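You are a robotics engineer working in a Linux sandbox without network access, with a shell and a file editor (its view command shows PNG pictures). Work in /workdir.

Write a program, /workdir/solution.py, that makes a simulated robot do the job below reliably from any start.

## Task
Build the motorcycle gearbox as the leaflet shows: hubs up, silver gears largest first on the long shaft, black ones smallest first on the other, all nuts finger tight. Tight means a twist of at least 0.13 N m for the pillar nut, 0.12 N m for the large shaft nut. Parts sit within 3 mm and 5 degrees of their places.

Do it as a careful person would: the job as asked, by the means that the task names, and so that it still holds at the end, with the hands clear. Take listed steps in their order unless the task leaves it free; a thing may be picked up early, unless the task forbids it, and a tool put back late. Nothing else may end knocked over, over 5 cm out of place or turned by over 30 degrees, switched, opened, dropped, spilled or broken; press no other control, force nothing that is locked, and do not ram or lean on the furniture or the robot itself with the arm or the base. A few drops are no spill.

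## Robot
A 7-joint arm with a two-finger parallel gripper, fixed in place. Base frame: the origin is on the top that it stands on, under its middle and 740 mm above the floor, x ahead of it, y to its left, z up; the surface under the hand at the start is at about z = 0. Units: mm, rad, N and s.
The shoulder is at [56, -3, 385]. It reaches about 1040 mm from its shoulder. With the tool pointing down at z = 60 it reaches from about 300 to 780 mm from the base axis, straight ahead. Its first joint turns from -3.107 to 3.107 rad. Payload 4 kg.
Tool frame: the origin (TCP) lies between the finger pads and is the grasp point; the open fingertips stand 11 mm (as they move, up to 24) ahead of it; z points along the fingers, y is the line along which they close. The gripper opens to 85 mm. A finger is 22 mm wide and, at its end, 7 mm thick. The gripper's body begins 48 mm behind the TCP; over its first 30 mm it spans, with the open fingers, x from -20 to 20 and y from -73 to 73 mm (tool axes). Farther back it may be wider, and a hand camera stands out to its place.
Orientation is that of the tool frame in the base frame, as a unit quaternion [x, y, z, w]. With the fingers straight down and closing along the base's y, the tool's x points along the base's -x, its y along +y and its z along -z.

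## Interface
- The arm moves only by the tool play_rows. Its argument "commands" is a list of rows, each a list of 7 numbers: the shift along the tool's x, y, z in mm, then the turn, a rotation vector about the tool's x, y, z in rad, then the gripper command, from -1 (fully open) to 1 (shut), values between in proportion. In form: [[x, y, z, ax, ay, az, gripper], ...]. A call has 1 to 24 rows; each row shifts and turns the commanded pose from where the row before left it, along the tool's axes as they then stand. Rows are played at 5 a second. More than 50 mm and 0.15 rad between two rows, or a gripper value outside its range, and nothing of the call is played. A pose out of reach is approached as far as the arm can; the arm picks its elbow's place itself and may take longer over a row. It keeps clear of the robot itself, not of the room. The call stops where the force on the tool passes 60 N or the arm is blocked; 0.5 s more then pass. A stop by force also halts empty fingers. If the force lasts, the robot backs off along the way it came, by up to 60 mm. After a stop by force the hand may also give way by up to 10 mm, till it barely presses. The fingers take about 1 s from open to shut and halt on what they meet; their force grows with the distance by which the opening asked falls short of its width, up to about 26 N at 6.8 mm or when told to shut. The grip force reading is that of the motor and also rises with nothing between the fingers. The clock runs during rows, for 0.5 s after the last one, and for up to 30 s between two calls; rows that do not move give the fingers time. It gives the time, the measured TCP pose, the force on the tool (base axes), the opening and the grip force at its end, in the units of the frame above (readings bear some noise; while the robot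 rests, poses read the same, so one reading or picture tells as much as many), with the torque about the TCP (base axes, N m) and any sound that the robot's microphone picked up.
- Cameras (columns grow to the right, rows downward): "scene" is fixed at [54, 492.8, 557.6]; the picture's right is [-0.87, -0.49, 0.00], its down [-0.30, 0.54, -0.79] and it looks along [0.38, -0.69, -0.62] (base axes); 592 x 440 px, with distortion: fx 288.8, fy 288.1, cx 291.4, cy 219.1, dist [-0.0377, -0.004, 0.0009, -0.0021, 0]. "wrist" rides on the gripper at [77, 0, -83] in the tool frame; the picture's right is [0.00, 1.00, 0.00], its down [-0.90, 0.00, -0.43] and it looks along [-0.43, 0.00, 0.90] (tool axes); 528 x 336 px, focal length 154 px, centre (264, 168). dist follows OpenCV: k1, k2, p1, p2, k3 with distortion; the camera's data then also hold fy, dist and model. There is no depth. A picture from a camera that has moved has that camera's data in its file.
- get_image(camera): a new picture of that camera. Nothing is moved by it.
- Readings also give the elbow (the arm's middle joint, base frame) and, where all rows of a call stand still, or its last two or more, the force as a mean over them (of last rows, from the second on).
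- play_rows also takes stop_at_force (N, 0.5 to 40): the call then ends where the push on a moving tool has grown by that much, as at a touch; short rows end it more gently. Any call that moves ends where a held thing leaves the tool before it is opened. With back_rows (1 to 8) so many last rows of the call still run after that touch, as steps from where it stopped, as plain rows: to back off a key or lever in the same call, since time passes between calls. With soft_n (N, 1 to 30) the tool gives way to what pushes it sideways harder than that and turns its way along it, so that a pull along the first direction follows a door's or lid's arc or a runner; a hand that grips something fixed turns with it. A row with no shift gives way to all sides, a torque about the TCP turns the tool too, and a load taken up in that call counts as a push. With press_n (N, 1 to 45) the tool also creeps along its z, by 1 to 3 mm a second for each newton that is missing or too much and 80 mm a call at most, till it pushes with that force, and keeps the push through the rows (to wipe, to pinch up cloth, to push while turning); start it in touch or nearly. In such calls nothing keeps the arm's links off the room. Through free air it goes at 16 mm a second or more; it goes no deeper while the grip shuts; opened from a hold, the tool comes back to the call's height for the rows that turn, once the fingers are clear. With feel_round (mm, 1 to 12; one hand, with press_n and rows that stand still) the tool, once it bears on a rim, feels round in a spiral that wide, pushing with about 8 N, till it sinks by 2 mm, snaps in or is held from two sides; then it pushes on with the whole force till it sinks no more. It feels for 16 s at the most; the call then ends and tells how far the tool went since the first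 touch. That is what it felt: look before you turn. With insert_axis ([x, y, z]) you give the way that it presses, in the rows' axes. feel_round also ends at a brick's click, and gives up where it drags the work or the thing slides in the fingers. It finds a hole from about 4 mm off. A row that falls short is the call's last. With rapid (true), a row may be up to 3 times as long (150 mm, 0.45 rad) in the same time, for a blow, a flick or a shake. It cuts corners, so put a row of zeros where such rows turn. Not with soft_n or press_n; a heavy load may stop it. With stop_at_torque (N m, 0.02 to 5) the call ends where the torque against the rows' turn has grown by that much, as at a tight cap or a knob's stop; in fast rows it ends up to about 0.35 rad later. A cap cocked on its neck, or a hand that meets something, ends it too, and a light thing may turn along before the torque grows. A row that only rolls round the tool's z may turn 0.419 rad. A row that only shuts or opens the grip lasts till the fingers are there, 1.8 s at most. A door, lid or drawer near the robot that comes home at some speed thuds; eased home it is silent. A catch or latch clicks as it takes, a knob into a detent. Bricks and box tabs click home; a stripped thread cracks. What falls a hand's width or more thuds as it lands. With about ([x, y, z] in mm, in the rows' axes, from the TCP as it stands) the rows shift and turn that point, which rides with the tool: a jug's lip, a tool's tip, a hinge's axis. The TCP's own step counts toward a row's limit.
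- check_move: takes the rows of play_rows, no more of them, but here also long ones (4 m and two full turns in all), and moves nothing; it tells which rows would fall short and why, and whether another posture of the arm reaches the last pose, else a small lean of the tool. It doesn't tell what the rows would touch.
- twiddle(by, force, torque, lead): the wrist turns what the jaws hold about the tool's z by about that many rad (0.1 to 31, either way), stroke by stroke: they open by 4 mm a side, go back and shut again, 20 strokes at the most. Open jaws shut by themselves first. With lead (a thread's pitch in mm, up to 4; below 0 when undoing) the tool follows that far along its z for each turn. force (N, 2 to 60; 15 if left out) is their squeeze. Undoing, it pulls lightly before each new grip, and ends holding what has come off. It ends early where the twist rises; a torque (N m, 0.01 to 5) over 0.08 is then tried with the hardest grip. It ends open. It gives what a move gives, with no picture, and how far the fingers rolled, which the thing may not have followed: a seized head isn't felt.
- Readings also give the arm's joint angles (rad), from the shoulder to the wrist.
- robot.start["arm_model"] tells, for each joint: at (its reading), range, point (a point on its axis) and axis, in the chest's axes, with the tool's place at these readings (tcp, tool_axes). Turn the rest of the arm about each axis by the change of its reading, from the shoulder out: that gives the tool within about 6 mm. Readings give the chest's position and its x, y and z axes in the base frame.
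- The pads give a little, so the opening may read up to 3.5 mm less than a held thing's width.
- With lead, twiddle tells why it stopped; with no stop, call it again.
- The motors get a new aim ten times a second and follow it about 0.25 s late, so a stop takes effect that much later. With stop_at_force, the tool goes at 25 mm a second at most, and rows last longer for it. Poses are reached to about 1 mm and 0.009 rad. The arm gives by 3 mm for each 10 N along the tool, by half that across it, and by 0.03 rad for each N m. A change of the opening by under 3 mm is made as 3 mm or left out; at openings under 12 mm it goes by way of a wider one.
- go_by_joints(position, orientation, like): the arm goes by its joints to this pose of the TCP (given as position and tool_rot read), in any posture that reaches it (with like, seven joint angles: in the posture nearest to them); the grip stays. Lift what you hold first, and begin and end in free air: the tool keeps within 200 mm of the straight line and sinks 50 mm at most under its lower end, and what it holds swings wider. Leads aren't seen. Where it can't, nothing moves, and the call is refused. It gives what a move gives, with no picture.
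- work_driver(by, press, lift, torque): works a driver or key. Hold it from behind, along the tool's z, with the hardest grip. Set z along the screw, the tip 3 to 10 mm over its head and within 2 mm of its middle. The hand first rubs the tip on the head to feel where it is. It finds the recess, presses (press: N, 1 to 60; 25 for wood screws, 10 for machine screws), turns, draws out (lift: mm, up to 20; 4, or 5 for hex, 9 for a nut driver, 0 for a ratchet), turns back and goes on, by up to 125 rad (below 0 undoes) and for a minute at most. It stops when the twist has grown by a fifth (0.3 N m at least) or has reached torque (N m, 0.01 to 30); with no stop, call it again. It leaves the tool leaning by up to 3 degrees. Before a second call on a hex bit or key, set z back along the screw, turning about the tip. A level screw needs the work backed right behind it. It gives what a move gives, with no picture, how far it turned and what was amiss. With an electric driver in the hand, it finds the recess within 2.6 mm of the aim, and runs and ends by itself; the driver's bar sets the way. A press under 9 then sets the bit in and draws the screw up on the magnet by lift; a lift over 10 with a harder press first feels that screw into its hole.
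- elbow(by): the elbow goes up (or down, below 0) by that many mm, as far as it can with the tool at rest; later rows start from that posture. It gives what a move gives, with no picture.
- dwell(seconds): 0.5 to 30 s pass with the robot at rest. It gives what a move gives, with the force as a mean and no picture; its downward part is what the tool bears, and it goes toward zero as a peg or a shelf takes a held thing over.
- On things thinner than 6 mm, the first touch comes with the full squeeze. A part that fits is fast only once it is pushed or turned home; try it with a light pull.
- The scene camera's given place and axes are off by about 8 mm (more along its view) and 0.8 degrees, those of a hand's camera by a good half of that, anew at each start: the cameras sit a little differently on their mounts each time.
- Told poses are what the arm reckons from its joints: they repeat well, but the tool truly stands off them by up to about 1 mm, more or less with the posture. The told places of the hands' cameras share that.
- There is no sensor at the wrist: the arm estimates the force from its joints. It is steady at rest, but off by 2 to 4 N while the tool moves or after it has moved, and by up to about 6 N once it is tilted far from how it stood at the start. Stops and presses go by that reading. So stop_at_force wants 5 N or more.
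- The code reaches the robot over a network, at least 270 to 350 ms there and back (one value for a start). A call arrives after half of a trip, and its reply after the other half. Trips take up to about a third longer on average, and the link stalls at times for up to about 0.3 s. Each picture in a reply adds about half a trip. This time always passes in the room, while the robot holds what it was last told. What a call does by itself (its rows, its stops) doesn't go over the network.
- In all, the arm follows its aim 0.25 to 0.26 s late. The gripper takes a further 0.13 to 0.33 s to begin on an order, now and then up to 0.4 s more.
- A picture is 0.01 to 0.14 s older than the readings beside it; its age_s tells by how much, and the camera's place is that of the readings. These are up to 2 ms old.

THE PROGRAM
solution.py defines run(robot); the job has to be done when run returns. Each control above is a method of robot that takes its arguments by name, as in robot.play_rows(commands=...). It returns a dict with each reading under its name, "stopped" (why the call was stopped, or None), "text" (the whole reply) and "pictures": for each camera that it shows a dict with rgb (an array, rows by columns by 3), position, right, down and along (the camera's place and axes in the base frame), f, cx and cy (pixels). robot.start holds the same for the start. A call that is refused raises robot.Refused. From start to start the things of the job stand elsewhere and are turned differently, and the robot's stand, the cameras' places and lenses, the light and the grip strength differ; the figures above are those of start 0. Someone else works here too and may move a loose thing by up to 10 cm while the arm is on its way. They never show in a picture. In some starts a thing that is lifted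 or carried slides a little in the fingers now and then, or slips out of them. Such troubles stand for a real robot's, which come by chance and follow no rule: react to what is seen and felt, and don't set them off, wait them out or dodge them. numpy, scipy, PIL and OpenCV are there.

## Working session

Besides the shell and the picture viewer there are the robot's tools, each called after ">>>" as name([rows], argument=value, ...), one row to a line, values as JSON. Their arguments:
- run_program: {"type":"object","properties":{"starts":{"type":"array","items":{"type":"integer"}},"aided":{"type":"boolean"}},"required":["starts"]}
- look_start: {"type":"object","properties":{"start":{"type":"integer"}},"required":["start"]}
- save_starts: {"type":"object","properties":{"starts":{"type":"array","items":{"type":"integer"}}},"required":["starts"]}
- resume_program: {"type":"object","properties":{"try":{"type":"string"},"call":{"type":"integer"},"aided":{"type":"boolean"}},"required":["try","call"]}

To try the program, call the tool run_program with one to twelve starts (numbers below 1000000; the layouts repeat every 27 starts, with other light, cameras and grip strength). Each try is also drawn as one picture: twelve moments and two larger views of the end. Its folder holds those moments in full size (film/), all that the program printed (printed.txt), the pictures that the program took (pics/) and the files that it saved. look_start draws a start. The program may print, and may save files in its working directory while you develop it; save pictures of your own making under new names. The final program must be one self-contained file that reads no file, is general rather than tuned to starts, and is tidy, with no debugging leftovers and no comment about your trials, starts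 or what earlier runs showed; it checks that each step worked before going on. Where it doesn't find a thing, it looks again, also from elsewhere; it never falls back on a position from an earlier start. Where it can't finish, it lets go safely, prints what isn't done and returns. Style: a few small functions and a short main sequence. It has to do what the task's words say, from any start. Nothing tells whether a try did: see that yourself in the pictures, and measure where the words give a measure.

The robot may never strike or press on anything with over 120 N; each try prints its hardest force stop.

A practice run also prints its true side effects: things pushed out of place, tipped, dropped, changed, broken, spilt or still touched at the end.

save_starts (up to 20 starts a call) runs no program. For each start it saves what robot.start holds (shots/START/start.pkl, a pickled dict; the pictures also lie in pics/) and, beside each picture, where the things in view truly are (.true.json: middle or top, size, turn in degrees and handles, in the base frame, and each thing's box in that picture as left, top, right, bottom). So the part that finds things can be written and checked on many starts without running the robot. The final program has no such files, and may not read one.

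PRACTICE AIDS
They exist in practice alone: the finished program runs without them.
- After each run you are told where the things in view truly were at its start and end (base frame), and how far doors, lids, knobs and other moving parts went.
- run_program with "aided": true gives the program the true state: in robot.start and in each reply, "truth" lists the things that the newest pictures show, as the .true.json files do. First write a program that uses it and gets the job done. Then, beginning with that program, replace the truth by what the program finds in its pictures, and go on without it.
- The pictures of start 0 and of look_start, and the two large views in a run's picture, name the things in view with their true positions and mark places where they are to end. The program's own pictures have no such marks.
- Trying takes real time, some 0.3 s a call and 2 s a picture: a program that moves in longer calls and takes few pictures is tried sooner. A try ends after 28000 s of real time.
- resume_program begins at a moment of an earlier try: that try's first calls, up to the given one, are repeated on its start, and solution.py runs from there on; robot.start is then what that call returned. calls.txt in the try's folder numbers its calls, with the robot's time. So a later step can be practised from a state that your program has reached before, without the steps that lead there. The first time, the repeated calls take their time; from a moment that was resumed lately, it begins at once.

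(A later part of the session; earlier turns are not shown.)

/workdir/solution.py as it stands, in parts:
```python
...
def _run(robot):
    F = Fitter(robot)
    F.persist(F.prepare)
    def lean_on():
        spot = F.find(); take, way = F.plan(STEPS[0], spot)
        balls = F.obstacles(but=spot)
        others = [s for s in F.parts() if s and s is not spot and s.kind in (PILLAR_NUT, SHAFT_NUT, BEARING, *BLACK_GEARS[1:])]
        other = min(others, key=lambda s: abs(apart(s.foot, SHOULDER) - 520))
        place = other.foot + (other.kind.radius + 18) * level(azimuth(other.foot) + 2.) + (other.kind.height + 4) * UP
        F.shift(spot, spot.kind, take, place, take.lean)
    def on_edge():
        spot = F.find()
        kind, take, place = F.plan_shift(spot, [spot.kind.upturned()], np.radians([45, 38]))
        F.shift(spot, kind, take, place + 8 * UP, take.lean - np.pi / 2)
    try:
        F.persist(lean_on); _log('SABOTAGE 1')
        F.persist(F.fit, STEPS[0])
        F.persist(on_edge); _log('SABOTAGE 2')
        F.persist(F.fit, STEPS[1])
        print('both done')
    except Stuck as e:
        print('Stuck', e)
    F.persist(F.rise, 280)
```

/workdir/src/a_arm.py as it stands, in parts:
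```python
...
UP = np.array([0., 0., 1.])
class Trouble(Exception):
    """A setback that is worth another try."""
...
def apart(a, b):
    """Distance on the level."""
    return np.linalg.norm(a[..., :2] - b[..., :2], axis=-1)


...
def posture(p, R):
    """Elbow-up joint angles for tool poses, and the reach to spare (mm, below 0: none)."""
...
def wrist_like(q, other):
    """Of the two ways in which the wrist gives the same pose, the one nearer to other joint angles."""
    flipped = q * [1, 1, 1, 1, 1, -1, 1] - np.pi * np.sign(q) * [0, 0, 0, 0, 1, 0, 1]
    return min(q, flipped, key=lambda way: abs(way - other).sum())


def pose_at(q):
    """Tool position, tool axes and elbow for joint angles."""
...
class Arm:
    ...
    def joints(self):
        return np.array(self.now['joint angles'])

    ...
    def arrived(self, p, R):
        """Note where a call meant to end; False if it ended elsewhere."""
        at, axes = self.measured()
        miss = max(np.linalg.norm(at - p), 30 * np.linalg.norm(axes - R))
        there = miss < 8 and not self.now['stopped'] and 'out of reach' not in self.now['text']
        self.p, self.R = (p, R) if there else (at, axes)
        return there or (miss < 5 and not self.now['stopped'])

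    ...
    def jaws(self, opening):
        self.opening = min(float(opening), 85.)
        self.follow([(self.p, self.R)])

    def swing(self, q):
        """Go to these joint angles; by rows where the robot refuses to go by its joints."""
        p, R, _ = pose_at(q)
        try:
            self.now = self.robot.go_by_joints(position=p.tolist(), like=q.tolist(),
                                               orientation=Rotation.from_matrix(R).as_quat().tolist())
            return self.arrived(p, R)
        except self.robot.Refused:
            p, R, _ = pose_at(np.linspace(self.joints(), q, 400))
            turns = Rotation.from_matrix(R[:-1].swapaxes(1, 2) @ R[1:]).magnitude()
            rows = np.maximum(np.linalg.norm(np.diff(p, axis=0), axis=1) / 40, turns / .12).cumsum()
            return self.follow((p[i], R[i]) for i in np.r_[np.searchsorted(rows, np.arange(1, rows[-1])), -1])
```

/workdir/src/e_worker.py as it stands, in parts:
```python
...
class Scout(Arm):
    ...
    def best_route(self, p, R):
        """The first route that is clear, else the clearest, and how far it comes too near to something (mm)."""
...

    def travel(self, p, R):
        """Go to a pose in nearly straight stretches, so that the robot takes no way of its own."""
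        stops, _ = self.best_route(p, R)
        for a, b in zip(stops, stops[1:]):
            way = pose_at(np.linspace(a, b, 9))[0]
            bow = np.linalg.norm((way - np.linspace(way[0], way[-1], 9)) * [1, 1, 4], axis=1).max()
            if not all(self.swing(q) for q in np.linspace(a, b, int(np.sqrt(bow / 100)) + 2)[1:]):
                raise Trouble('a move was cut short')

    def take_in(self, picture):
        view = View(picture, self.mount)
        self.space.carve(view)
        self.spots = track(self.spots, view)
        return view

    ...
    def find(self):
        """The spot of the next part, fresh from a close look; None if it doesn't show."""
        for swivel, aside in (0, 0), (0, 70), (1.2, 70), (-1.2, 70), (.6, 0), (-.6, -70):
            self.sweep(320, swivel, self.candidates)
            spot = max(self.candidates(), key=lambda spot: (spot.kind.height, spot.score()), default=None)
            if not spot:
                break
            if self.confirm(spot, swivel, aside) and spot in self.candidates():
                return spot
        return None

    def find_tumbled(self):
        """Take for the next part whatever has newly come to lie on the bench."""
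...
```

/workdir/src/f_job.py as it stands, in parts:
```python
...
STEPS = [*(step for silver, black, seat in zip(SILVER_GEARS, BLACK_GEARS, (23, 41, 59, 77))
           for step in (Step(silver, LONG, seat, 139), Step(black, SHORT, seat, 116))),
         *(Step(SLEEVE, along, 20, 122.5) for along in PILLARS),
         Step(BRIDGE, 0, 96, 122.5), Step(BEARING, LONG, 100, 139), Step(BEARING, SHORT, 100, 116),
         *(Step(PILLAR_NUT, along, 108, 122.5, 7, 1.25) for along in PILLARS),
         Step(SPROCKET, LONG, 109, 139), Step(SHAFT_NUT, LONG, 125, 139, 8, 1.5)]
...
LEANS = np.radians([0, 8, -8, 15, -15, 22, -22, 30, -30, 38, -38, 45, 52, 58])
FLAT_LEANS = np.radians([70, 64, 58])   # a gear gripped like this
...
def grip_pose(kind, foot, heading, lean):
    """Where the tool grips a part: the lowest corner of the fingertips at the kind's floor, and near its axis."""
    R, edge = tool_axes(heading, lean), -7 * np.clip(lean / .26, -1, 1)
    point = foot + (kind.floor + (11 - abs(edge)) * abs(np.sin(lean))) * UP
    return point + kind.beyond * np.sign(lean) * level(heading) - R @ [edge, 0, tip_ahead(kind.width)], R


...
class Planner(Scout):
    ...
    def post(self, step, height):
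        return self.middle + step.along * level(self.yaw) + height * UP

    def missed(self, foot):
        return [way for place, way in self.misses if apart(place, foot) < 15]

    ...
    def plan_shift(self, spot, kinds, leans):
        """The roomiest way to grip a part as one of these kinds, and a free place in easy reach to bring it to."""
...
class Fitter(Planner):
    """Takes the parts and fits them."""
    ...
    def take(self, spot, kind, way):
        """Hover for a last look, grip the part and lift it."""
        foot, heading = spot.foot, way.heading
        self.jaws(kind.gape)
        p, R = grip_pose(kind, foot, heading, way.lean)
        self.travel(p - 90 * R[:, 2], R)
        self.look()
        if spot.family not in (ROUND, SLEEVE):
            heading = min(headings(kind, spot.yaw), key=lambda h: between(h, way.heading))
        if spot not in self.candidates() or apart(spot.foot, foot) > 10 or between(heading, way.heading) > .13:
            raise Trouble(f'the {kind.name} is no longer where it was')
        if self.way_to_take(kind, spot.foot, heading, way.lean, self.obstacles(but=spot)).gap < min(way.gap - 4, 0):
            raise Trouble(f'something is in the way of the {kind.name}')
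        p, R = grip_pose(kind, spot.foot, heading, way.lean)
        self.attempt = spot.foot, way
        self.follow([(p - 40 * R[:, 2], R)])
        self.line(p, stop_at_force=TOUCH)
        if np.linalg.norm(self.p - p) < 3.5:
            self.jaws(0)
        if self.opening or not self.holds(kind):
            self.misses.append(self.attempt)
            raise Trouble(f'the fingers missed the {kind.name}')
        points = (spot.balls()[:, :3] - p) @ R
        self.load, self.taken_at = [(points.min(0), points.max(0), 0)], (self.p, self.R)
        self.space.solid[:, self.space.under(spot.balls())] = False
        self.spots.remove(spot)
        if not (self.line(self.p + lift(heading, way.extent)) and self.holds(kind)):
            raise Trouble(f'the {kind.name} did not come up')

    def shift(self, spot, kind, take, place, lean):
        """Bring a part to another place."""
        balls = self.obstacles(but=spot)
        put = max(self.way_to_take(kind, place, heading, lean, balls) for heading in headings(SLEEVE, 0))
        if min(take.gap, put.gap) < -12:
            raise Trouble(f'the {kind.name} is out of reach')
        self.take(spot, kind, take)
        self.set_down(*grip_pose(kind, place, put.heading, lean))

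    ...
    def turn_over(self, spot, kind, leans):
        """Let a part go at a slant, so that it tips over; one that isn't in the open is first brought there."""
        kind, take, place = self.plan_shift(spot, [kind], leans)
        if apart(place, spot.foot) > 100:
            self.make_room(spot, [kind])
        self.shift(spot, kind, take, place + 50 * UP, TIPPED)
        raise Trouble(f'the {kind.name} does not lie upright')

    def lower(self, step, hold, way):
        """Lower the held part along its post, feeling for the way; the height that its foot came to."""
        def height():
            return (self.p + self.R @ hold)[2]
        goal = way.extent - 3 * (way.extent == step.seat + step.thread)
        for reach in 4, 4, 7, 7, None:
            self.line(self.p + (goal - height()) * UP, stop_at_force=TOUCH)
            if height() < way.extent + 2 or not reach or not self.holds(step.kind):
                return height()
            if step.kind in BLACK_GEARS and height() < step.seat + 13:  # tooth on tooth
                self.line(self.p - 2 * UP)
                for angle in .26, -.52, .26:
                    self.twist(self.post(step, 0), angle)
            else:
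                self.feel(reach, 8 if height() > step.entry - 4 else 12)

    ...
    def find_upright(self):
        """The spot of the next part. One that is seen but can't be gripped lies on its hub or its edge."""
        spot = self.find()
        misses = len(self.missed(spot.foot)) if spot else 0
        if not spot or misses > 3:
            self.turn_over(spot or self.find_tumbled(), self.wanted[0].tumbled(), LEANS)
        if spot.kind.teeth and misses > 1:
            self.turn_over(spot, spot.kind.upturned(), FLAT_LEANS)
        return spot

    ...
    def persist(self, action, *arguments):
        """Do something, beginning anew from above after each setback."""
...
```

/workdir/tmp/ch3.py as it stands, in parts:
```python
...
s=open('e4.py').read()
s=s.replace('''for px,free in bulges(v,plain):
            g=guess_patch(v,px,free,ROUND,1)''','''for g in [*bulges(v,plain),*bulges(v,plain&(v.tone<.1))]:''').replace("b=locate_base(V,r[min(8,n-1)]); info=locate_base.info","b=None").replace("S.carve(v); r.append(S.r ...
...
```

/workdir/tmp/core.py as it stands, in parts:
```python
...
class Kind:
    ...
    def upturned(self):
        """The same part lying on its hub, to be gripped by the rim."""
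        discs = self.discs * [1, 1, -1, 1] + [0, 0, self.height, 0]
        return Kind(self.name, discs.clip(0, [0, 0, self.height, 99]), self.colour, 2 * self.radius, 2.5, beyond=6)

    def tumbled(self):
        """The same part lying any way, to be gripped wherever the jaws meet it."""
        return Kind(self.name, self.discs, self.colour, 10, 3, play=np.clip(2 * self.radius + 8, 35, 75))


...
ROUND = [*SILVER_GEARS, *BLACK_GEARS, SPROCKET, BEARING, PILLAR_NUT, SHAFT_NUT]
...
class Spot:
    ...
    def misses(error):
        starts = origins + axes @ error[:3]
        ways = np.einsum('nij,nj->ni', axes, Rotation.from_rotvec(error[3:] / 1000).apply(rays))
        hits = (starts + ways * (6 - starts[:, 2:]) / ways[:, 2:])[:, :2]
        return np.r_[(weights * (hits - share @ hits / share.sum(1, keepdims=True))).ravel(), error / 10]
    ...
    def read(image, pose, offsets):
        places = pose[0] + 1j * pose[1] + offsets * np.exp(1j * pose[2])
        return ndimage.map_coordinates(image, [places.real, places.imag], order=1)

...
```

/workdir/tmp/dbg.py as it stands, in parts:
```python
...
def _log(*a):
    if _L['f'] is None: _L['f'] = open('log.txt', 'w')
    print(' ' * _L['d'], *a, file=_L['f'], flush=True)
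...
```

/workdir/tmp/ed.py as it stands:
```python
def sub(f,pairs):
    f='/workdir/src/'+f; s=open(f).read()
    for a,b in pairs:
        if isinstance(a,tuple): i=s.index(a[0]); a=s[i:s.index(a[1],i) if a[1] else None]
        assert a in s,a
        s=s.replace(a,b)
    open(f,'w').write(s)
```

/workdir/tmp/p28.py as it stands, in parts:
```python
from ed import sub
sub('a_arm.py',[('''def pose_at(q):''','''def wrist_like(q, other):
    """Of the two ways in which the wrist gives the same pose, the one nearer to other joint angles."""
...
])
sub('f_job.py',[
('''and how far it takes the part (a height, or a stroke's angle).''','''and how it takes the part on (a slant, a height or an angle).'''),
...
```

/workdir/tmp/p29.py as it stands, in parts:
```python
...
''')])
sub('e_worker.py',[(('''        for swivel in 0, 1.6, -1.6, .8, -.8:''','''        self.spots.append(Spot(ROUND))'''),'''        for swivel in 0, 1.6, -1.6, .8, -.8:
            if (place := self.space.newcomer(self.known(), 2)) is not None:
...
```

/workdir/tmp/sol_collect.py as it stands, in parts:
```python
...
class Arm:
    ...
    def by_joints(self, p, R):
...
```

```bash
cd /workdir; for s in 270 271 278; do echo == $s; sed -n '/SABOTAGE 1/,$p' runs/028_start$s/log.txt | grep -vE "look_at|travel|withdraw|refused|^ *\. " | cut -c1-130; done; sed -n '/put_on smallest/,$p' runs/028_start270/log.txt | cut -c1-200; echo == 282; sed -n '/SABOTAGE 1/,$p' runs/028_start282/log.txt | grep -A14 DONE | cut -c1-260 ; tail -12 runs/028_start282/log.txt | cut -c1-260; grep -h TIGHT runs/028*/log.txt
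```

```text
== 270
 SABOTAGE 1
 fit largest silver gear@21 [call 61 t=142 pic 21]
  find -> <largest silver gear [589.6  28.6   0. ] y-52 s15 n2>
  plan -> (gap 5.4 h278 l-8 z-0.1) (gap 4.3 h345 l-8 z61.0)
  take <largest silver gear [589.6  28.6   0. ] y-52 s15 n2> largest silver gear (gap 5.4 h278 l-8 z-0.1) [call 65 t=150 pic 23]
   TROUBLE the fingers missed the largest silver gear
 fit largest silver gear@21 [call 71 t=169 pic 24]
  find -> <largest silver gear [588.9  30.8   0. ] y-59 s38 n4>
  plan -> (gap 8.8 h106 l30 z0.3) (gap 3.6 h315 l30 z53.0)
  take <largest silver gear [588.9  30.8   0. ] y-59 s38 n4> largest silver gear (gap 8.8 h106 l30 z0.3) [call 73 t=174 pic 25]
   TROUBLE the fingers missed the largest silver gear
 fit largest silver gear@21 [call 81 t=200 pic 26]
  find -> <largest silver gear [589.9  32.8   0. ] y-63 s38 n5>
  turn_over <largest silver gear [589.9  32.8   0. ] y-63 s38 n5> largest silver gear [1.2 1.1 1. ] [call 85 t=211 pic 27]
   plan_shift -> largest silver gear (gap 6.6 h87 l58 z0.3) [ 452. -344.    0.]
   make_room <largest silver gear [589.9  32.8   0. ] y-63 s38 n5> largest silver gear [call 85 t=211 pic 27]
    plan_shift -> largest silver gear (gap 6.6 h87 l58 z0.3) [ 452. -344.    0.]
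    take <largest silver gear [589.9  32.8   0. ] y-63 s38 n5> largest silver gear (gap 6.6 h87 l58 z0.3) [call 85 t=211 pic 27]
    set_down [ 449.1 -339.    21.5] h-60l58 [call 94 t=235 pic 28]
    TROUBLE there is no room to fit the largest silver gear
 fit largest silver gear@21 [call 102 t=260 pic 28]
  find -> <largest silver gear [ 451.1 -345.6    0. ] y-19 s40 n2>
  plan -> (gap 47.8 h311 l0 z0.0) (gap 2.7 h345 l0 z61.0)
  take <largest silver gear [ 451.1 -345.6    0. ] y-19 s40 n2> largest silver gear (gap 47.8 h311 l0 z0.0) [call 107 t=270 pic 30
  put_on largest silver gear@21 [ 0.  -0.  34.8] (gap 2.7 h345 l0 z61.0) [call 114 t=284 pic 31]
    TROUBLE a move was cut short
 fit largest silver gear@21 [call 117 t=289 pic 31]
  find -> <largest silver gear [ 481.4 -253.6    0. ] y67 s29 n2>
  plan -> (gap 15.0 h277 l0 z0.0) (gap 2.7 h345 l0 z61.0)
  take <largest silver gear [ 481.4 -253.6    0. ] y67 s29 n2> largest silver gear (gap 15.0 h277 l0 z0.0) [call 121 t=293 pic 33]
  put_on largest silver gear@21 [ 0.  -0.  34.8] (gap 2.7 h345 l0 z61.0) [call 128 t=310 pic 34]
   lower -> 61.00
   press_home -> 0
 DONE largest silver gear@21 []
 find -> <smallest black gear [549.1 -51.6   0. ] y82 s252 n23>
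 plan_shift -> smallest black gear (gap 11.6 h307 l45 z0.3) [ 452. -344.    0.]
 take <smallest black gear [549.1 -51.6   0. ] y82 s252 n23> smallest black gear (gap 11.6 h307 l45 z0.3) [call 136 t=328 pic 35]
 set_down [ 450.4 -349.8   35.2] h-105l-45 [call 146 t=353 pic 36]
 SABOTAGE 2
 fit smallest black gear@-21 [call 154 t=376 pic 36]
  find -> <smallest black gear [ 447.2 -329.1    0. ] y-19 s25 n2>
  plan -> (gap 47.8 h326 l0 z0.0) (gap 2.5 h345 l0 z41.0)
  take <smallest black gear [ 447.2 -329.1    0. ] y-19 s25 n2> smallest black gear (gap 47.8 h326 l0 z0.0) [call 158 t=382 pic 38
  put_on smallest black gear@-21 [ 0.  -0.  34.8] (gap 2.5 h345 l0 z41.0) [call 165 t=395 pic 39]
   lower -> 105.52
   press_home -> 0
 DONE smallest black gear@-21 []
 END cpu 49.803855529
== 271
 SABOTAGE 1
 fit largest silver gear@21 [call 57 t=139 pic 20]
  find -> <largest silver gear [450.1  66.6   0. ] y-57 s7 n2>
  plan -> (gap 6.7 h-57 l-8 z-0.1) (gap 4.3 h375 l-8 z61.0)
  take <largest silver gear [450.1  66.6   0. ] y-57 s7 n2> largest silver gear (gap 6.7 h-57 l-8 z-0.1) [call 61 t=144 pic 22]
   TROUBLE the fingers missed the largest silver gear
 fit largest silver gear@21 [call 67 t=157 pic 23]
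  find -> <largest silver gear [450.5  67.2   0. ] y-62 s6 n3>
  plan -> (gap 6.1 h118 l8 z0.1) (gap 3.7 h435 l8 z61.0)
  take <largest silver gear [450.5  67.2   0. ] y-62 s6 n3> largest silver gear (gap 6.1 h118 l8 z0.1) [call 69 t=159 pic 24]
   TROUBLE the fingers missed the largest silver gear
 fit largest silver gear@21 [call 75 t=178 pic 25]
  find -> <largest silver gear [450.3  69.2   0. ] y12 s22 n7>
  turn_over <largest silver gear [450.3  69.2   0. ] y12 s22 n7> largest silver gear [1.2 1.1 1. ] [call 89 t=214 pic 32]
   plan_shift -> largest silver gear (gap -2.4 h327 l58 z0.3) [444. 352.   0.]
   make_room <largest silver gear [450.3  69.2   0. ] y12 s22 n7> largest silver gear [call 89 t=214 pic 32]
    plan_shift -> largest silver gear (gap 15.0 h102 l22 z0.3) [444. 352.   0.]
    take <largest silver gear [450.3  69.2   0. ] y12 s22 n7> largest silver gear (gap 15.0 h102 l22 z0.3) [call 89 t=214 pic 32]
    set_down [448.  356.   23.6] h45l22 [call 96 t=239 pic 33]
    TROUBLE there is no room to fit the largest silver gear
 fit largest silver gear@21 [call 102 t=259 pic 33]
  find -> <largest silver gear [442.9 353.7   0. ] y-38 s54 n2>
  plan -> (gap 47.8 h37 l0 z0.0) (gap 2.5 h360 l0 z61.0)
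  take <largest silver gear [442.9 353.7   0. ] y-38 s54 n2> largest silver gear (gap 47.8 h37 l0 z0.0) [call 106 t=265 pic 35]
  put_on largest silver gear@21 [ 0.  -0.  34.8] (gap 2.5 h360 l0 z61.0) [call 113 t=278 pic 36]
   lower -> 61.00
   press_home -> 0
 DONE largest silver gear@21 []
 find -> <smallest black gear [ 359.5 -158.9    0. ] y-81 s170 n20>
 plan_shift -> smallest black gear (gap 10.6 h24 l45 z0.3) [444. 352.   0.]
 take <smallest black gear [ 359.5 -158.9    0. ] y-81 s170 n20> smallest black gear (gap 10.6 h24 l45 z0.3) [call 120 t=295 pic 3
 set_down [441.  357.2  35.2] h120l-45 [call 129 t=336 pic 38]
 SABOTAGE 2
 fit smallest black gear@-21 [call 138 t=368 pic 38]
  find -> <smallest black gear [449.4 339.3   0. ] y29 s25 n2>
  plan -> (gap 47.8 h44 l0 z0.0) (gap 2.5 h360 l0 z41.0)
  take <smallest black gear [449.4 339.3   0. ] y29 s25 n2> smallest black gear (gap 47.8 h44 l0 z0.0) [call 142 t=374 pic 40]
  put_on smallest black gear@-21 [ 0.  -0.  34.8] (gap 2.5 h360 l0 z41.0) [call 149 t=386 pic 41]
   lower -> 41.00
   press_home -> 0
 DONE smallest black gear@-21 []
 END cpu 31.423675486
== 278
 SABOTAGE 1
 fit largest silver gear@21 [call 65 t=158 pic 21]
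  find -> <largest silver gear [ 356.4 -375.     0. ] y52 s11 n2>
  plan -> (gap 5.0 h202 l-15 z-0.3) (gap 5.8 h375 l-15 z61.0)
  take <largest silver gear [ 356.4 -375.     0. ] y52 s11 n2> largest silver gear (gap 5.0 h202 l-15 z-0.3) [call 69 t=168 pic 23
   TROUBLE the fingers missed the largest silver gear
 fit largest silver gear@21 [call 76 t=189 pic 24]
  find -> <largest silver gear [ 357.3 -373.5    0. ] y53 s13 n3>
  plan -> (gap 6.7 h203 l-30 z-0.3) (gap 3.2 h405 l-30 z53.0)
  take <largest silver gear [ 357.3 -373.5    0. ] y53 s13 n3> largest silver gear (gap 6.7 h203 l-30 z-0.3) [call 80 t=199 pic 25
   TROUBLE the fingers missed the largest silver gear
 fit largest silver gear@21 [call 87 t=217 pic 26]
  find -> <largest silver gear [ 357.3 -373.5    0. ] y53 s6 n4>
  turn_over <largest silver gear [ 357.3 -373.5    0. ] y53 s6 n4> largest silver gear [1.2 1.1 1. ] [call 94 t=232 pic 28]
   plan_shift -> largest silver gear (gap -4.5 h338 l58 z0.3) [532. 192.   0.]
   make_room <largest silver gear [ 357.3 -373.5    0. ] y53 s6 n4> largest silver gear [call 94 t=232 pic 28]
    plan_shift -> largest silver gear (gap 8.7 h383 l38 z0.3) [532. 192.   0.]
    take <largest silver gear [ 357.3 -373.5    0. ] y53 s6 n4> largest silver gear (gap 8.7 h383 l38 z0.3) [call 94 t=232 pic 28]
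    set_down [532.2 192.1  23.7] h15l38 [call 103 t=257 pic 29]
    TROUBLE there is no room to fit the largest silver gear
 fit largest silver gear@21 [call 110 t=280 pic 29]
  find -> <largest silver gear [535.3 195.    0. ] y-16 s56 n2>
  plan -> (gap 47.8 h29 l0 z0.0) (gap 2.7 h360 l0 z61.0)
  take <largest silver gear [535.3 195.    0. ] y-16 s56 n2> largest silver gear (gap 47.8 h29 l0 z0.0) [call 115 t=288 pic 31]
  put_on largest silver gear@21 [ 0.  -0.  34.8] (gap 2.7 h360 l0 z61.0) [call 122 t=302 pic 32]
   lower -> 61.00
   press_home -> 0
 DONE largest silver gear@21 []
 find -> <smallest black gear [507.1 310.3   0. ] y-64 s130 n12>
 plan_shift -> smallest black gear (gap 24.2 h-64 l45 z0.3) [532. 224.   0.]
 take <smallest black gear [507.1 310.3   0. ] y-64 s130 n12> smallest black gear (gap 24.2 h-64 l45 z0.3) [call 128 t=317 pic 33]
 set_down [532.  230.   35.2] h90l-45 [call 135 t=334 pic 34]
 SABOTAGE 2
 fit smallest black gear@-21 [call 139 t=352 pic 34]
  find -> <smallest black gear [532.3 210.7   0. ] y0 s26 n2>
  plan -> (gap 47.8 h30 l0 z0.0) (gap 2.5 h360 l0 z41.0)
  take <smallest black gear [532.3 210.7   0. ] y0 s26 n2> smallest black gear (gap 47.8 h30 l0 z0.0) [call 143 t=358 pic 36]
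  put_on smallest black gear@-21 [ 0.  -0.  34.8] (gap 2.5 h360 l0 z41.0) [call 150 t=371 pic 37]
   lower -> 65.33
   press_home -> 0
 DONE smallest black gear@-21 []
 END cpu 37.153349659
  put_on smallest black gear@-21 [ 0.  -0.  34.8] (gap 2.5 h345 l0 z41.0) [call 165 t=395 pic 39]
   travel [444.5 -91.3 199.8] h-15l0 [call 165 t=395 pic 39]
    . 169 3r {'stop_at_force': 7} p=[444.6 -91.6 150.7] F=[-0.3  1.7  3. ] Mz=-0.07 w=18.1 q3=0.0 stopped in row 2: the force on the tool changed by as much as was asked; the commanded pose now lies o
    . 170 2r {'feel_round': 4} p=[445.9 -92.3 150.4] F=[-0.3  2.4  6.8] Mz=0.11 w=18.1 q3=-0.0 the tool went since the first touch: [1.0, -0.5, 0.0]
    . 171 2r {'stop_at_force': 7} p=[445.9 -92.6 150.6] F=[-0.6  0.1  0.6] Mz=0.07 w=18.1 q3=-0.0 stopped in row 1: the force on the tool changed by as much as was asked; the commanded pose now lies o
    . 172 2r {'feel_round': 4} p=[445.8 -92.3 150.4] F=[-2.4  0.7  8. ] Mz=-0.02 w=18.1 q3=0.0 the tool went since the first touch: [0.2, 1.1, 0.0]
    . 173 2r {'stop_at_force': 7} p=[445.9 -92.3 150.5] F=[-1.1  1.3  1.7] Mz=0.02 w=18.1 q3=0.0 stopped in row 1: the force on the tool changed by as much as was asked; the commanded pose now lies on
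    . 174 2r {'feel_round': 7} p=[452.3 -86.4 147.1] F=[1.6 0.  3.1] Mz=0.02 w=18.1 q3=0.0 the tool went since the first touch: [6.0, 5.8, -3.5]
    . 175 2r {'stop_at_force': 7} p=[452.1 -86.3 147. ] F=[0.9 1.8 1.8] Mz=0.05 w=18.1 q3=0.0 stopped in row 1: the force on the tool changed by as much as was asked; the commanded pose now lies on th
    . 176 2r {'feel_round': 7} p=[460.4 -84.6 140.3] F=[-0.7  1.4  1.5] Mz=0.16 w=18.1 q3=0.0 the tool went since the first touch: [8.6, 1.8, -6.6] stopped in row 2: it sank and bears again, or is hel
    . 177 2r {'stop_at_force': 7} p=[460.5 -84.4 140.3] F=[-0.6  2.   0.7] Mz=0.09 w=18.1 q3=0.0 stopped in row 1: the force on the tool changed by as much as was asked; the commanded pose now lies on
   lower -> 105.52
   . 178 1r  p=[460.5 -84.3 140.2] F=[-0.7  1.9  0.3] Mz=0.08 w=28.3 q3=0.0 
   press_home -> 0
 DONE smallest black gear@-21 []
 withdraw  [call 178 t=470 pic 39]
  . 179 2r  p=[460.7 -84.3 195. ] F=[ 0.3 -0.1  0.9] Mz=0.11 w=28.3 q3=0.0 
 . 180 2r  p=[460.6 -84.1 279.4] F=[-0.4 -0.7  1. ] Mz=-0.02 w=28.3 q3=0.0 
 END cpu 49.803855529
== 282
 DONE largest silver gear@21 []
 withdraw  [call 156 t=316 pic 43]
  . 157 3r  p=[422.5 250.4 195.2] F=[-1.1 -1.5  0.9] Mz=0.0 w=35.5 q3=-0.0 
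  look_at [-73.5 341.5   0. ] 201.00 0 [call 157 t=318 pic 43]
   travel [-13.3 293.4 118. ] h141l0 [call 157 t=318 pic 43]
    refused go_by_joints it found no way there; nothing moved
    . 158 17r  p=[-13.8 293.4 195.6] F=[-0.3 -0.1  1.6] Mz=-0.04 w=35.5 q3=-0.5 
    refused go_by_joints it found no way there; nothing moved
    . 159 3r  p=[-13.6 293.6 117.9] F=[-0.7 -0.5 -0.7] Mz=0.06 w=35.5 q3=-0.3 
 find -> <smallest black gear [-73.6 341.9   0. ] y35 s172 n28>
 plan_shift -> smallest black gear (gap 5.4 h365 l38 z0.3) [580.   8.   0.]
 take <smallest black gear [-73.6 341.9   0. ] y35 s172 n28> smallest black gear (gap 5.4 h365 l38 z0.3) [call 160 t=324 pic 44]
  . 161 1r  p=[-13.3 293.5 118.1] F=[-0.5 -0.5 -0.9] Mz=0.06 w=38.9 q3=-0.3 
  travel [-132.   336.3   99.1] h5l38 [call 161 t=326 pic 44]
   refused go_by_joints it found no way there; nothing moved
    refused go_by_joints it found no way there; nothing moved
    . 191 10r  p=[  3.8 240.5 194.9] F=[-1.1 -0.3  1.9] Mz=-0.12 w=38.4 q3=-1.7 out of reach, approached as far as the arm can: row 1 (row 1: the arm would meet the robot's body; short by 7.0 mm and 0.122 rad)
    TROUBLE a move was cut short
 withdraw  [call 191 t=401 pic 45]
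  look_at [-73.6 341.6   0. ] 201.00 0 [call 191 t=401 pic 45]
   travel [-13.4 293.5 118. ] h141l0 [call 191 t=401 pic 45]
    refused go_by_joints it found no way there; nothing moved
    . 192 10r  p=[  3.8 240.5 194.9] F=[-1.  -0.5  1.8] Mz=-0.11 w=38.4 q3=-1.7 out of reach, approached as far as the arm can: row 1 (row 1: the arm would meet the robot's body; short by 7.0 mm and 0.122 rad)
    TROUBLE a move was cut short
 withdraw  [call 192 t=403 pic 45]
 . 193 2r  p=[  3.8 240.5 194.9] F=[-1.  -0.3  1.9] Mz=-0.13 w=38.4 q3=-1.7 out of reach, approached as far as the arm can: row 1 (row 1: the arm would meet the robot's body; short by 43.0 mm and 0.0 rad)
 END cpu 53.975976907
    TIGHT route 3 n4 from [-32.9 250.7 192.5] h149l-7
```

```bash
cd /workdir; sed -n '/travel \[-132/,$p' runs/028_start282/log.txt | head -24 | cut -c1-250; cat > tmp/offs.py <<'E'
import re,glob,sys,numpy as np
out=[]
for f in sorted(glob.glob('/workdir/runs/0%s*/log.txt'%sys.argv[1])):
    L=open(f).read().split('\n'); t=None
    for i,l in enumerate(L):
        if l.strip().startswith('put_on'): name=l.strip()[7:30]; t=np.array(re.search(r'\[(.*?)\]',L[i+1])[1].split(),float); ext=float(re.search(r' z(\S+)\)',l)[1])
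        if l.strip().startswith('lower ->'):
            p=np.array(re.search(r'p=\[(.*?)\]',L[i-1])[1].split(),float); out.append((round(np.linalg.norm(p[:2]-t[:2]),1),f[14:26],name,float(l.split()[-1]),ext))
print(len(out))
for o in sorted(out)[::-1][:16]: print(o)
print('high'); 
for o in sorted(out,key=lambda o:o[4]-o[3])[:22]: print(o)
E
python tmp/offs.py '2[5-7]'; grep -c "does not go on" runs/02[5-7]*/log.txt | grep -v ":0"
```

```text
  travel [-132.   336.3   99.1] h5l38 [call 161 t=326 pic 44]
   refused go_by_joints it found no way there; nothing moved
   . 162 21r  p=[-120.7  337.7   96.8] F=[-0.8  0.6  0.4] Mz=-0.22 w=38.4 q3=-0.9 out of reach, approached as far as the arm can: row 20 (row 20: the arm would meet the robot's body; short by 4.0 mm and 0.052 rad)
   TROUBLE a move was cut short
 withdraw  [call 162 t=335 pic 44]
  . 163 3r  p=[-119.5  337.6  194.8] F=[ 0.3 -0.9  1.2] Mz=-0.11 w=38.4 q3=-0.9 
  look_at [-73.6 341.9   0. ] 201.00 0 [call 163 t=336 pic 44]
   travel [-13.5 293.8 118. ] h141l0 [call 163 t=336 pic 44]
    refused go_by_joints it found no way there; nothing moved
    . 164 2r  p=[-119.2  338.   235. ] F=[-0.9  0.2  2.7] Mz=-0.24 w=38.4 q3=-0.8 
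    refused go_by_joints it found no way there; nothing moved
    . 165 21r  p=[-12.2 292.8 234.4] F=[-0.6  0.7  0.7] Mz=0.03 w=38.4 q3=-1.8 
    refused go_by_joints it found no way there; nothing moved
    . 166 11r  p=[-32.9 250.7 192.5] F=[ 0.2 -1.  -0.6] Mz=0.06 w=38.4 q3=-1.7 out of reach, approached as far as the arm can: row 3 (row 3: the arm would meet the robot's body; short by 34.0 mm and 0.122 rad)
    TROUBLE a move was cut short
 withdraw  [call 166 t=345 pic 44]
  look_at [-73.6 341.9   0. ] 201.00 0 [call 166 t=345 pic 44]
   travel [-13.5 293.8 118. ] h141l0 [call 166 t=345 pic 44]
    TIGHT route 3 n4 from [-32.9 250.7 192.5] h149l-7
    refused go_by_joints it found no way there; nothing moved
    . 167 6r  p=[-25.4 248.3 180.2] F=[ 0.1 -0.4  1.7] Mz=-0.01 w=38.4 q3=-1.6 out of reach, approached as far as the arm can: row 2 (row 2: the arm would meet the robot's body; short by 16.0 mm and 0.105 rad)
    TROUBLE a move was cut short
 withdraw  [call 167 t=347 pic 44]
  . 168 1r  p=[-25.6 248.1 194.7] F=[-0.6  1.8  0.1] Mz=-0.13 w=38.9 q3=-1.6 
509
(np.float64(41.2), '025_start204', 'largest silver gear@21 ', 61.0, 61.0)
(np.float64(41.1), '025_start204', 'large silver gear@21 [ ', 59.0, 59.0)
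(np.float64(40.8), '025_start204', 'small black gear@-21 [ ', 33.0, 41.0)
(np.float64(39.8), '025_start204', 'smallest black gear@-21', 20.0, 23.0)
(np.float64(38.4), '025_start204', 'largest black gear@-21 ', 70.1, 77.0)
(np.float64(32.5), '025_start204', 'pillar sleeve@-70 [11.1', 17.0, 20.0)
(np.float64(31.6), '025_start204', 'large black gear@-21 [ ', 56.0, 59.0)
(np.float64(30.8), '025_start204', 'small silver gear@21 [1', 56.0, 59.0)
(np.float64(20.5), '025_start204', 'bearing bridge@0 [ 0.  ', 93.0, 96.0)
(np.float64(18.7), '025_start204', 'smallest silver gear@21', 74.0, 77.0)
(np.float64(15.7), '026_start231', 'pillar nut@70 [ 9.5 -0.', 123.2, 115.0)
(np.float64(12.3), '025_start204', 'pillar sleeve@70 [ 0. -', 17.0, 20.0)
(np.float64(12.1), '026_start231', 'pillar nut@70 [ 9.5 -0.', 124.08, 115.0)
(np.float64(10.4), '027_start264', 'largest black gear@-21 ', 114.61, 91.0)
(np.float64(7.6), '025_start203', 'front sprocket@21 [-14.', 115.1, 109.0)
(np.float64(5.6), '027_start264', 'bearing bridge@0 [-4.2 ', 116.37, 106.0)
high
(np.float64(5.5), '027_start269', 'largest silver gear@21 ', 96.55, 23.0)
(np.float64(0.8), '026_start241', 'smallest black gear@-21', 86.21, 47.0)
(np.float64(1.0), '027_start264', 'largest black gear@-21 ', 115.76, 91.0)
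(np.float64(2.2), '027_start264', 'largest black gear@-21 ', 115.74, 91.0)
(np.float64(10.4), '027_start264', 'largest black gear@-21 ', 114.61, 91.0)
(np.float64(2.7), '027_start264', 'smallest silver gear@21', 87.97, 77.0)
(np.float64(5.6), '027_start264', 'bearing bridge@0 [-4.2 ', 116.37, 106.0)
(np.float64(1.4), '026_start241', 'large black gear@-21 [ ', 98.42, 89.0)
(np.float64(0.6), '026_start241', 'large black gear@-21 [ ', 98.31, 89.0)
(np.float64(2.6), '027_start264', 'bearing bridge@0 [-4.2 ', 115.28, 106.0)
(np.float64(1.0), '026_start241', 'large black gear@-21 [ ', 98.12, 89.0)
(np.float64(12.1), '026_start231', 'pillar nut@70 [ 9.5 -0.', 124.08, 115.0)
(np.float64(4.9), '027_start264', 'bearing bridge@0 [-4.2 ', 114.89, 106.0)
(np.float64(15.7), '026_start231', 'pillar nut@70 [ 9.5 -0.', 123.2, 115.0)
(np.float64(0.5), '027_start264', 'largest black gear@-21 ', 98.42, 91.0)
(np.float64(7.6), '025_start203', 'front sprocket@21 [-14.', 115.1, 109.0)
(np.float64(1.6), '026_start223', 'bearing bridge@0 [ 0.  ', 98.1, 96.0)
(np.float64(0.5), '026_start228', 'bearing bridge@0 [ 0.  ', 97.9, 96.0)
(np.float64(1.1), '026_start235', 'bearing bridge@0 [ 0.  ', 97.9, 96.0)
(np.float64(0.5), '026_start228', 'smallest silver gear@21', 78.82, 77.0)
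(np.float64(1.1), '026_start226', 'pillar nut@70 [-4.3 -0.', 116.7, 115.0)
(np.float64(1.0), '026_start233', 'largest black gear@-21 ', 78.63, 77.0)
runs/026_start231/log.txt:2
runs/027_start264/log.txt:3
```

```bash
cd /workdir; grep -A22 -m1 "put_on largest silver" runs/027_start269/log.txt | cut -c1-190; sed -n '/fit pillar nut@70/,/screw/p' runs/026_start231/log.txt | grep -vE "look_at|withdraw|stop_at_force" | cut -c1-190 | head -60
```

```text
  put_on largest silver gear@21 [-16.6  -0.   33.6] (gap 2.3 h90 l45 z23.0) [call 58 t=144 pic 22]
   travel [520.5  37.1 200.5] h90l45 [call 58 t=144 pic 22]
    . 63 4r {'stop_at_force': 7} p=[521.4  36.1 152.3] F=[ 4.7 -4.2 -1.7] Mz=0.5 w=25.2 q3=0.0 stopped in row 2: the force on the tool changed by as much as was asked; the commanded pose now
    . 64 2r {'feel_round': 4} p=[521.3  31.7 131.7] F=[ 0.5 -2.5 -0.4] Mz=0.16 w=14.8 q3=-0.0 the tool went since the first touch: [0.0, -4.4, -20.1] stopped in row 2: it sank and bears agai
    . 65 2r {'stop_at_force': 7} p=[521.3  31.7 131.7] F=[ 0.2 -1.9 -0.6] Mz=0.22 w=14.8 q3=-0.0 stopped in row 1: the force on the tool changed by as much as was asked; the commanded pose n
   lower -> 96.55
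   . 66 1r  p=[521.3  31.7 131.7] F=[-0.5 -1.1 -0.9] Mz=0.12 w=28.8 q3=-0.0 
    . 67 1r  p=[520.6  31.9 146.5] F=[ 0.5 -1.7  2.1] Mz=0.11 w=28.8 q3=-0.0 
    . 68 1r  p=[520.7  32.  146.6] F=[ 0.5 -1.7  2.1] Mz=0.1 w=19.6 q3=-0.0 
    . 69 2r {'stop_at_force': 12} p=[521.1  30.9  62. ] F=[-2.  -2.2  6.2] Mz=0.16 w=20.4 q3=-0.0 
   press_home -> 0
 DONE largest silver gear@21 []
 withdraw  [call 69 t=175 pic 22]
  . 70 3r  p=[520.8  31.9 195. ] F=[-0.3 -1.9 -1.1] Mz=0.1 w=19.6 q3=-0.0 
 fit smallest black gear@-21 [call 70 t=177 pic 22]
   look_at [161.3 326.    0. ] 201.00 0 [call 70 t=177 pic 22]
    travel [138.5 252.5 348. ] h73l0 [call 70 t=177 pic 22]
  find -> <smallest black gear [161.3 326.    0. ] y77 s35 n9>
  plan -> (gap 13.4 h122 l52 z0.0) (gap 3.5 h90 l52 z26.0)
  take <smallest black gear [161.3 326.    0. ] y77 s35 n9> smallest black gear (gap 13.4 h122 l52 z0.0) [call 73 t=186 pic 23]
   . 74 1r  p=[138.4 252.7 348. ] F=[ 1.3 -0.8 -0.2] Mz=0.05 w=29.6 q3=-0.2 
   travel [206.2 253.2  89.7] h122l52 [call 74 t=194 pic 23]
   . 77 2r  p=[185.7 286.3  59. ] F=[ 1.1 -1.3  0.1] Mz=0.27 w=29.6 q3=-0.1 
 fit pillar nut@70 [call 279 t=731 pic 53]
    travel [323.5 152.1 108. ] h30l0 [call 279 t=731 pic 53]
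  find -> <pillar nut [390.4 191.    0. ] y13 s147 n19>
  plan -> (gap 38.9 h28 l8 z0.0) (gap 5.0 h465 l8 z115.0)
  take <pillar nut [390.4 191.    0. ] y13 s147 n19> pillar nut (gap 38.9 h28 l8 z0.0) [call 282 t=736 pic 54]
   . 283 1r  p=[323.3 152.3 107.7] F=[-1.2 -0.9  0.3] Mz=0.04 w=28.8 q3=-0.0 
   travel [379.7 185.3 117.4] h28l8 [call 283 t=738 pic 54]
   . 286 2r  p=[385.4 188.2  67.5] F=[-0.5  0.9 -1. ] Mz=-0.04 w=28.8 q3=0.0 
   . 288 1r  p=[390.4 190.9  27.8] F=[-0.7  1.2  0.4] Mz=0.12 w=16.8 q3=0.0 
   . 289 2r  p=[390.7 190.9 108. ] F=[ 0.4  0.8 -1.6] Mz=-0.01 w=16.8 q3=0.0 
  put_on pillar nut@70 [-4.3 -0.  28. ] (gap 5.0 h465 l8 z115.0) [call 289 t=746 pic 55]
   travel [ 231.1 -120.9  193.3] h105l8 [call 289 t=746 pic 55]
    . 294 2r {'feel_round': 4} p=[ 233.3 -121.7  143.1] F=[ 0.  -0.1  1.3] Mz=0.08 w=16.8 q3=-0.1 the tool went since the first touch: [2.5, -0.9, -7.5] stopped in row 2: it sank and bears a
   lower -> 114.80
   . 296 1r  p=[ 233.3 -121.7  143. ] F=[0.  0.3 1.4] Mz=0.09 w=29.1 q3=-0.1 
   press_home -> 0
  screw pillar nut@70 [call 296 t=770 pic 55]
 fit pillar nut@70 [call 338 t=863 pic 55]
    travel [ 215.3 -238.3  108. ] h49l0 [call 338 t=863 pic 55]
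    travel [ 260.8 -175.8  108. ] h-41l0 [call 341 t=871 pic 56]
    travel [ 191.6 -211.4  237. ] h27l0 [call 343 t=878 pic 57]
    travel [ 269.  -197.4  108. ] h40l0 [call 345 t=884 pic 58]
  find -> <pillar nut [ 266.9 -181.4    0. ] y-9 s7 n11>
  plan -> (gap 4.7 h306 l-30 z0.0) (gap 5.0 h330 l-30 z115.0)
  take <pillar nut [ 266.9 -181.4    0. ] y-9 s7 n11> pillar nut (gap 4.7 h306 l-30 z0.0) [call 347 t=887 pic 59]
   . 348 1r  p=[ 268.9 -197.6  107.6] F=[-0.7 -1.4  0.8] Mz=0.01 w=28.8 q3=-0.0 
   travel [ 297.1 -222.4  107.2] h-54l-30 [call 348 t=890 pic 59]
   . 351 2r  p=[ 282.8 -202.1   63.5] F=[ 0.2 -0.5 -0.2] Mz=-0.09 w=28.8 q3=0.0 
   . 353 1r  p=[ 270.4 -186.4   29.2] F=[-0.9 -1.3  2. ] Mz=-0.06 w=16.8 q3=0.0 
   . 354 2r  p=[ 270.7 -185.9  109.7] F=[-1.3 -1.   1.3] Mz=-0.17 w=16.8 q3=0.0 
  put_on pillar nut@70 [ 9.5 -0.  28.3] (gap 5.0 h330 l-30 z115.0) [call 354 t=902 pic 60]
   travel [ 236.4 -124.2  194.3] h-30l-30 [call 354 t=902 pic 60]
    . 358 2r {'feel_round': 4} p=[ 237.4 -124.9  154.7] F=[-0.4  4.3 11.2] Mz=-0.02 w=16.8 q3=0.0 the tool went since the first touch: [1.0, -0.6, -0.1]
    . 360 2r {'feel_round': 4} p=[ 238.7 -126.1  153.8] F=[-2.2  0.3  8.6] Mz=-0.17 w=16.8 q3=0.0 the tool went since the first touch: [0.7, -0.1, 0.0]
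    . 362 2r {'feel_round': 7} p=[ 245.  -125.1  153.7] F=[-3.7  2.2  9.7] Mz=-0.12 w=16.8 q3=0.0 the tool went since the first touch: [5.9, 2.5, -0.1]
    . 364 2r {'feel_round': 7} p=[ 251.5 -122.6  153.2] F=[-2.8  2.4  9.2] Mz=-0.09 w=16.8 q3=0.0 the tool went since the first touch: [5.7, 3.2, -0.1]
   lower -> 123.20
   TROUBLE the pillar nut does not go on
  . 366 2r  p=[ 252.5 -124.1  236.2] F=[-0.8  0.7  0.6] Mz=-0.01 w=17.1 q3=0.0 
  set_down [ 270.4 -186.2   29.3] h-54l-30 [call 366 t=984 pic 60]
   travel [ 270.4 -186.2  109.3] h-54l-30 [call 366 t=984 pic 60]
   . 369 1r  p=[ 270.2 -186.    27.9] F=[-2.2 -1.3  2.6] Mz=-0.23 w=29.1 q3=0.0 
  . 370 4r  p=[ 270.6 -186.4  195.3] F=[-0.6 -0.2  0.5] Mz=-0.08 w=29.1 q3=0.0 
 fit pillar nut@70 [call 370 t=993 pic 60]
    travel [ 192.5 -168.7  237. ] h-11l0 [call 370 t=993 pic 60]
    travel [283.2  52.4 122.5] h13l-10 [call 372 t=997 pic 61]
    travel [238.6  39.1 251.4] h12l-10 [call 375 t=1004 pic 62]
    travel [ 177.1 -139.4  251.4] h-50l-10 [call 377 t=1007 pic 63]
    travel [377.   82.3 108. ] h15l-0 [call 379 t=1011 pic 64]
    travel [370.3   3.6 237. ] h83l0 [call 382 t=1018 pic 65]
    travel [ 286.8 -222.7  237. ] h37l0 [call 384 t=1024 pic 66]
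    travel [  63.7 -317.9  237. ] h-8l0 [call 386 t=1028 pic 67]
    travel [-148.5 -220.2  237. ] h-51l0 [call 388 t=1031 pic 68]
    travel [   3.5 -534.2  327. ] h-20l-0 [call 390 t=1035 pic 69]
    travel [ 247.8 -475.2  237. ] h8l0 [call 393 t=1041 pic 70]
    travel [ 558.7 -206.2  327. ] h54l-0 [call 396 t=1045 pic 71]
    travel [655.7  39.5 237. ] h47l0 [call 399 t=1051 pic 72]
    travel [547.4 228.6 237. ] h102l0 [call 402 t=1056 pic 73]
    travel [337.3 220.6 237. ] h119l0 [call 404 t=1059 pic 74]
    travel [496.7 404.3 237. ] h118l-0 [call 406 t=1062 pic 75]
```

```bash
cd /workdir/tmp; cat > p30.py <<'E'
from ed import sub
sub('a_arm.py',[(('''    def swing(self, q):''','''            turns = Rotation.from_matrix(R[:-1]'''),'''    def by_joints(self, q):
        p, R, _ = pose_at(q)
        self.now = self.robot.go_by_joints(position=p.tolist(), like=q.tolist(),
                                           orientation=Rotation.from_matrix(R).as_quat().tolist())
        return self.arrived(p, R)

    def swing(self, q):
        """Go to these joint angles in nearly straight stretches, so that the robot takes no way of its own;
        by rows where it refuses to go by its joints. False if the arm fell short."""
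        way = pose_at(np.linspace(self.joints(), q, 9))[0]
        bow = np.linalg.norm((way - np.linspace(way[0], way[-1], 9)) * [1, 1, 4], axis=1).max()
        try:
            return all(map(self.by_joints, np.linspace(self.joints(), q, int(np.sqrt(bow / 100)) + 2)[1:]))
        except self.robot.Refused:
            p, R, _ = pose_at(np.linspace(wrist_like(posture(self.p, self.R)[0], self.joints()), q, 400))
''')])
sub('e_worker.py',[(('''    def travel(self, p, R):''','''    def take_in('''),'''    def travel(self, p, R):
        stops, _ = self.best_route(p, R)
        if not all(map(self.swing, stops[1:])):
            raise Trouble('a move was cut short')

''')])
sub('f_job.py',[
('''        self.jaws(kind.gape)
        p, R = grip_pose(kind, foot, heading, way.lean)
''','''        self.misses.append((foot, way))     # until the fingers hold it
        self.jaws(kind.gape)
        p, R = grip_pose(kind, foot, heading, way.lean)
'''),
('''        self.attempt = spot.foot, way
''',''),
('''            self.misses.append(self.attempt)
            raise Trouble(f'the fingers missed the {kind.name}')
''','''            raise Trouble(f'the fingers missed the {kind.name}')
'''),
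('''        self.load, self.taken_at = [(points.min(0), points.max(0), 0)], (self.p, self.R)
''','''        self.load = [(points.min(0), points.max(0), 0)]
        self.attempt, self.taken_at = self.misses.pop(), (self.p, self.R)
'''),
('''            raise Trouble(f'the {kind.name} is out of reach')
        self.take''','''            self.misses.append((spot.foot, take))
            raise Trouble(f'the {kind.name} is out of reach')
        self.take'''),
('''        """Lower the held part along its post, feeling for the way; the height that its foot came to."""''',
'''        """Lower the held part along its post, feeling for the way; the height that its foot came to on the post."""'''),
('''        for reach in 4, 4, 7, 7, None:
''','''        for reach in 4, 4, 7, 7, None:
            if apart(self.p + self.R @ hold, self.post(step, 0)) > 9:   # it would slide down beside the post
                return step.entry
'''),
(('''        misses = len(self.missed(spot.foot)) if spot else 0''','''        return spot

    def fit'''),'''        misses = len(self.missed(spot.foot)) if spot and spot.kind in ROUND else 0
        if misses == 2 and spot.kind.teeth:
            self.turn_over(spot, spot.kind.upturned(), FLAT_LEANS)
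        if misses % 3 == 2 or not spot:
            self.turn_over(spot or self.find_tumbled(), self.wanted[0].tumbled(), LEANS)
'''),
('''One that is seen but can't be gripped lies on its hub or its edge."""''','''One that doesn't show, or fails time and again, may lie on its hub or edge."""'''),
])
E
python p30.py; cat > x_tumble.py <<'E'

def _run(robot):
    global STEPS
    F = Fitter(robot)
    F.persist(F.prepare)
    order = [STEPS[1], STEPS[13]]
    F.wanted = [s.kind for s in order] + [s.kind for s in STEPS if s not in order]
    def on_edge():
        spot = F.find()
        kind, take, place = F.plan_shift(spot, [spot.kind.upturned() if spot.kind.teeth else spot.kind], np.radians([45, 38]))
        if not spot.kind.teeth: place = place + [60, -90, 0]
        F.shift(spot, kind, take, place + 8 * UP, take.lean - np.pi / 2)
    try:
        F.persist(on_edge); _log('SABOTAGE 1')
        F.persist(F.fit, order[0])
        F.persist(on_edge); _log('SABOTAGE 2')
        F.screw = lambda step: None
        F.persist(F.fit, order[1])
        print('both done')
    except Stuck as e:
        print('Stuck', e)
    F.persist(F.rise, 280)
E
./build.sh tmp/x_tumble.py
```

```text
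1288 solution.py
```

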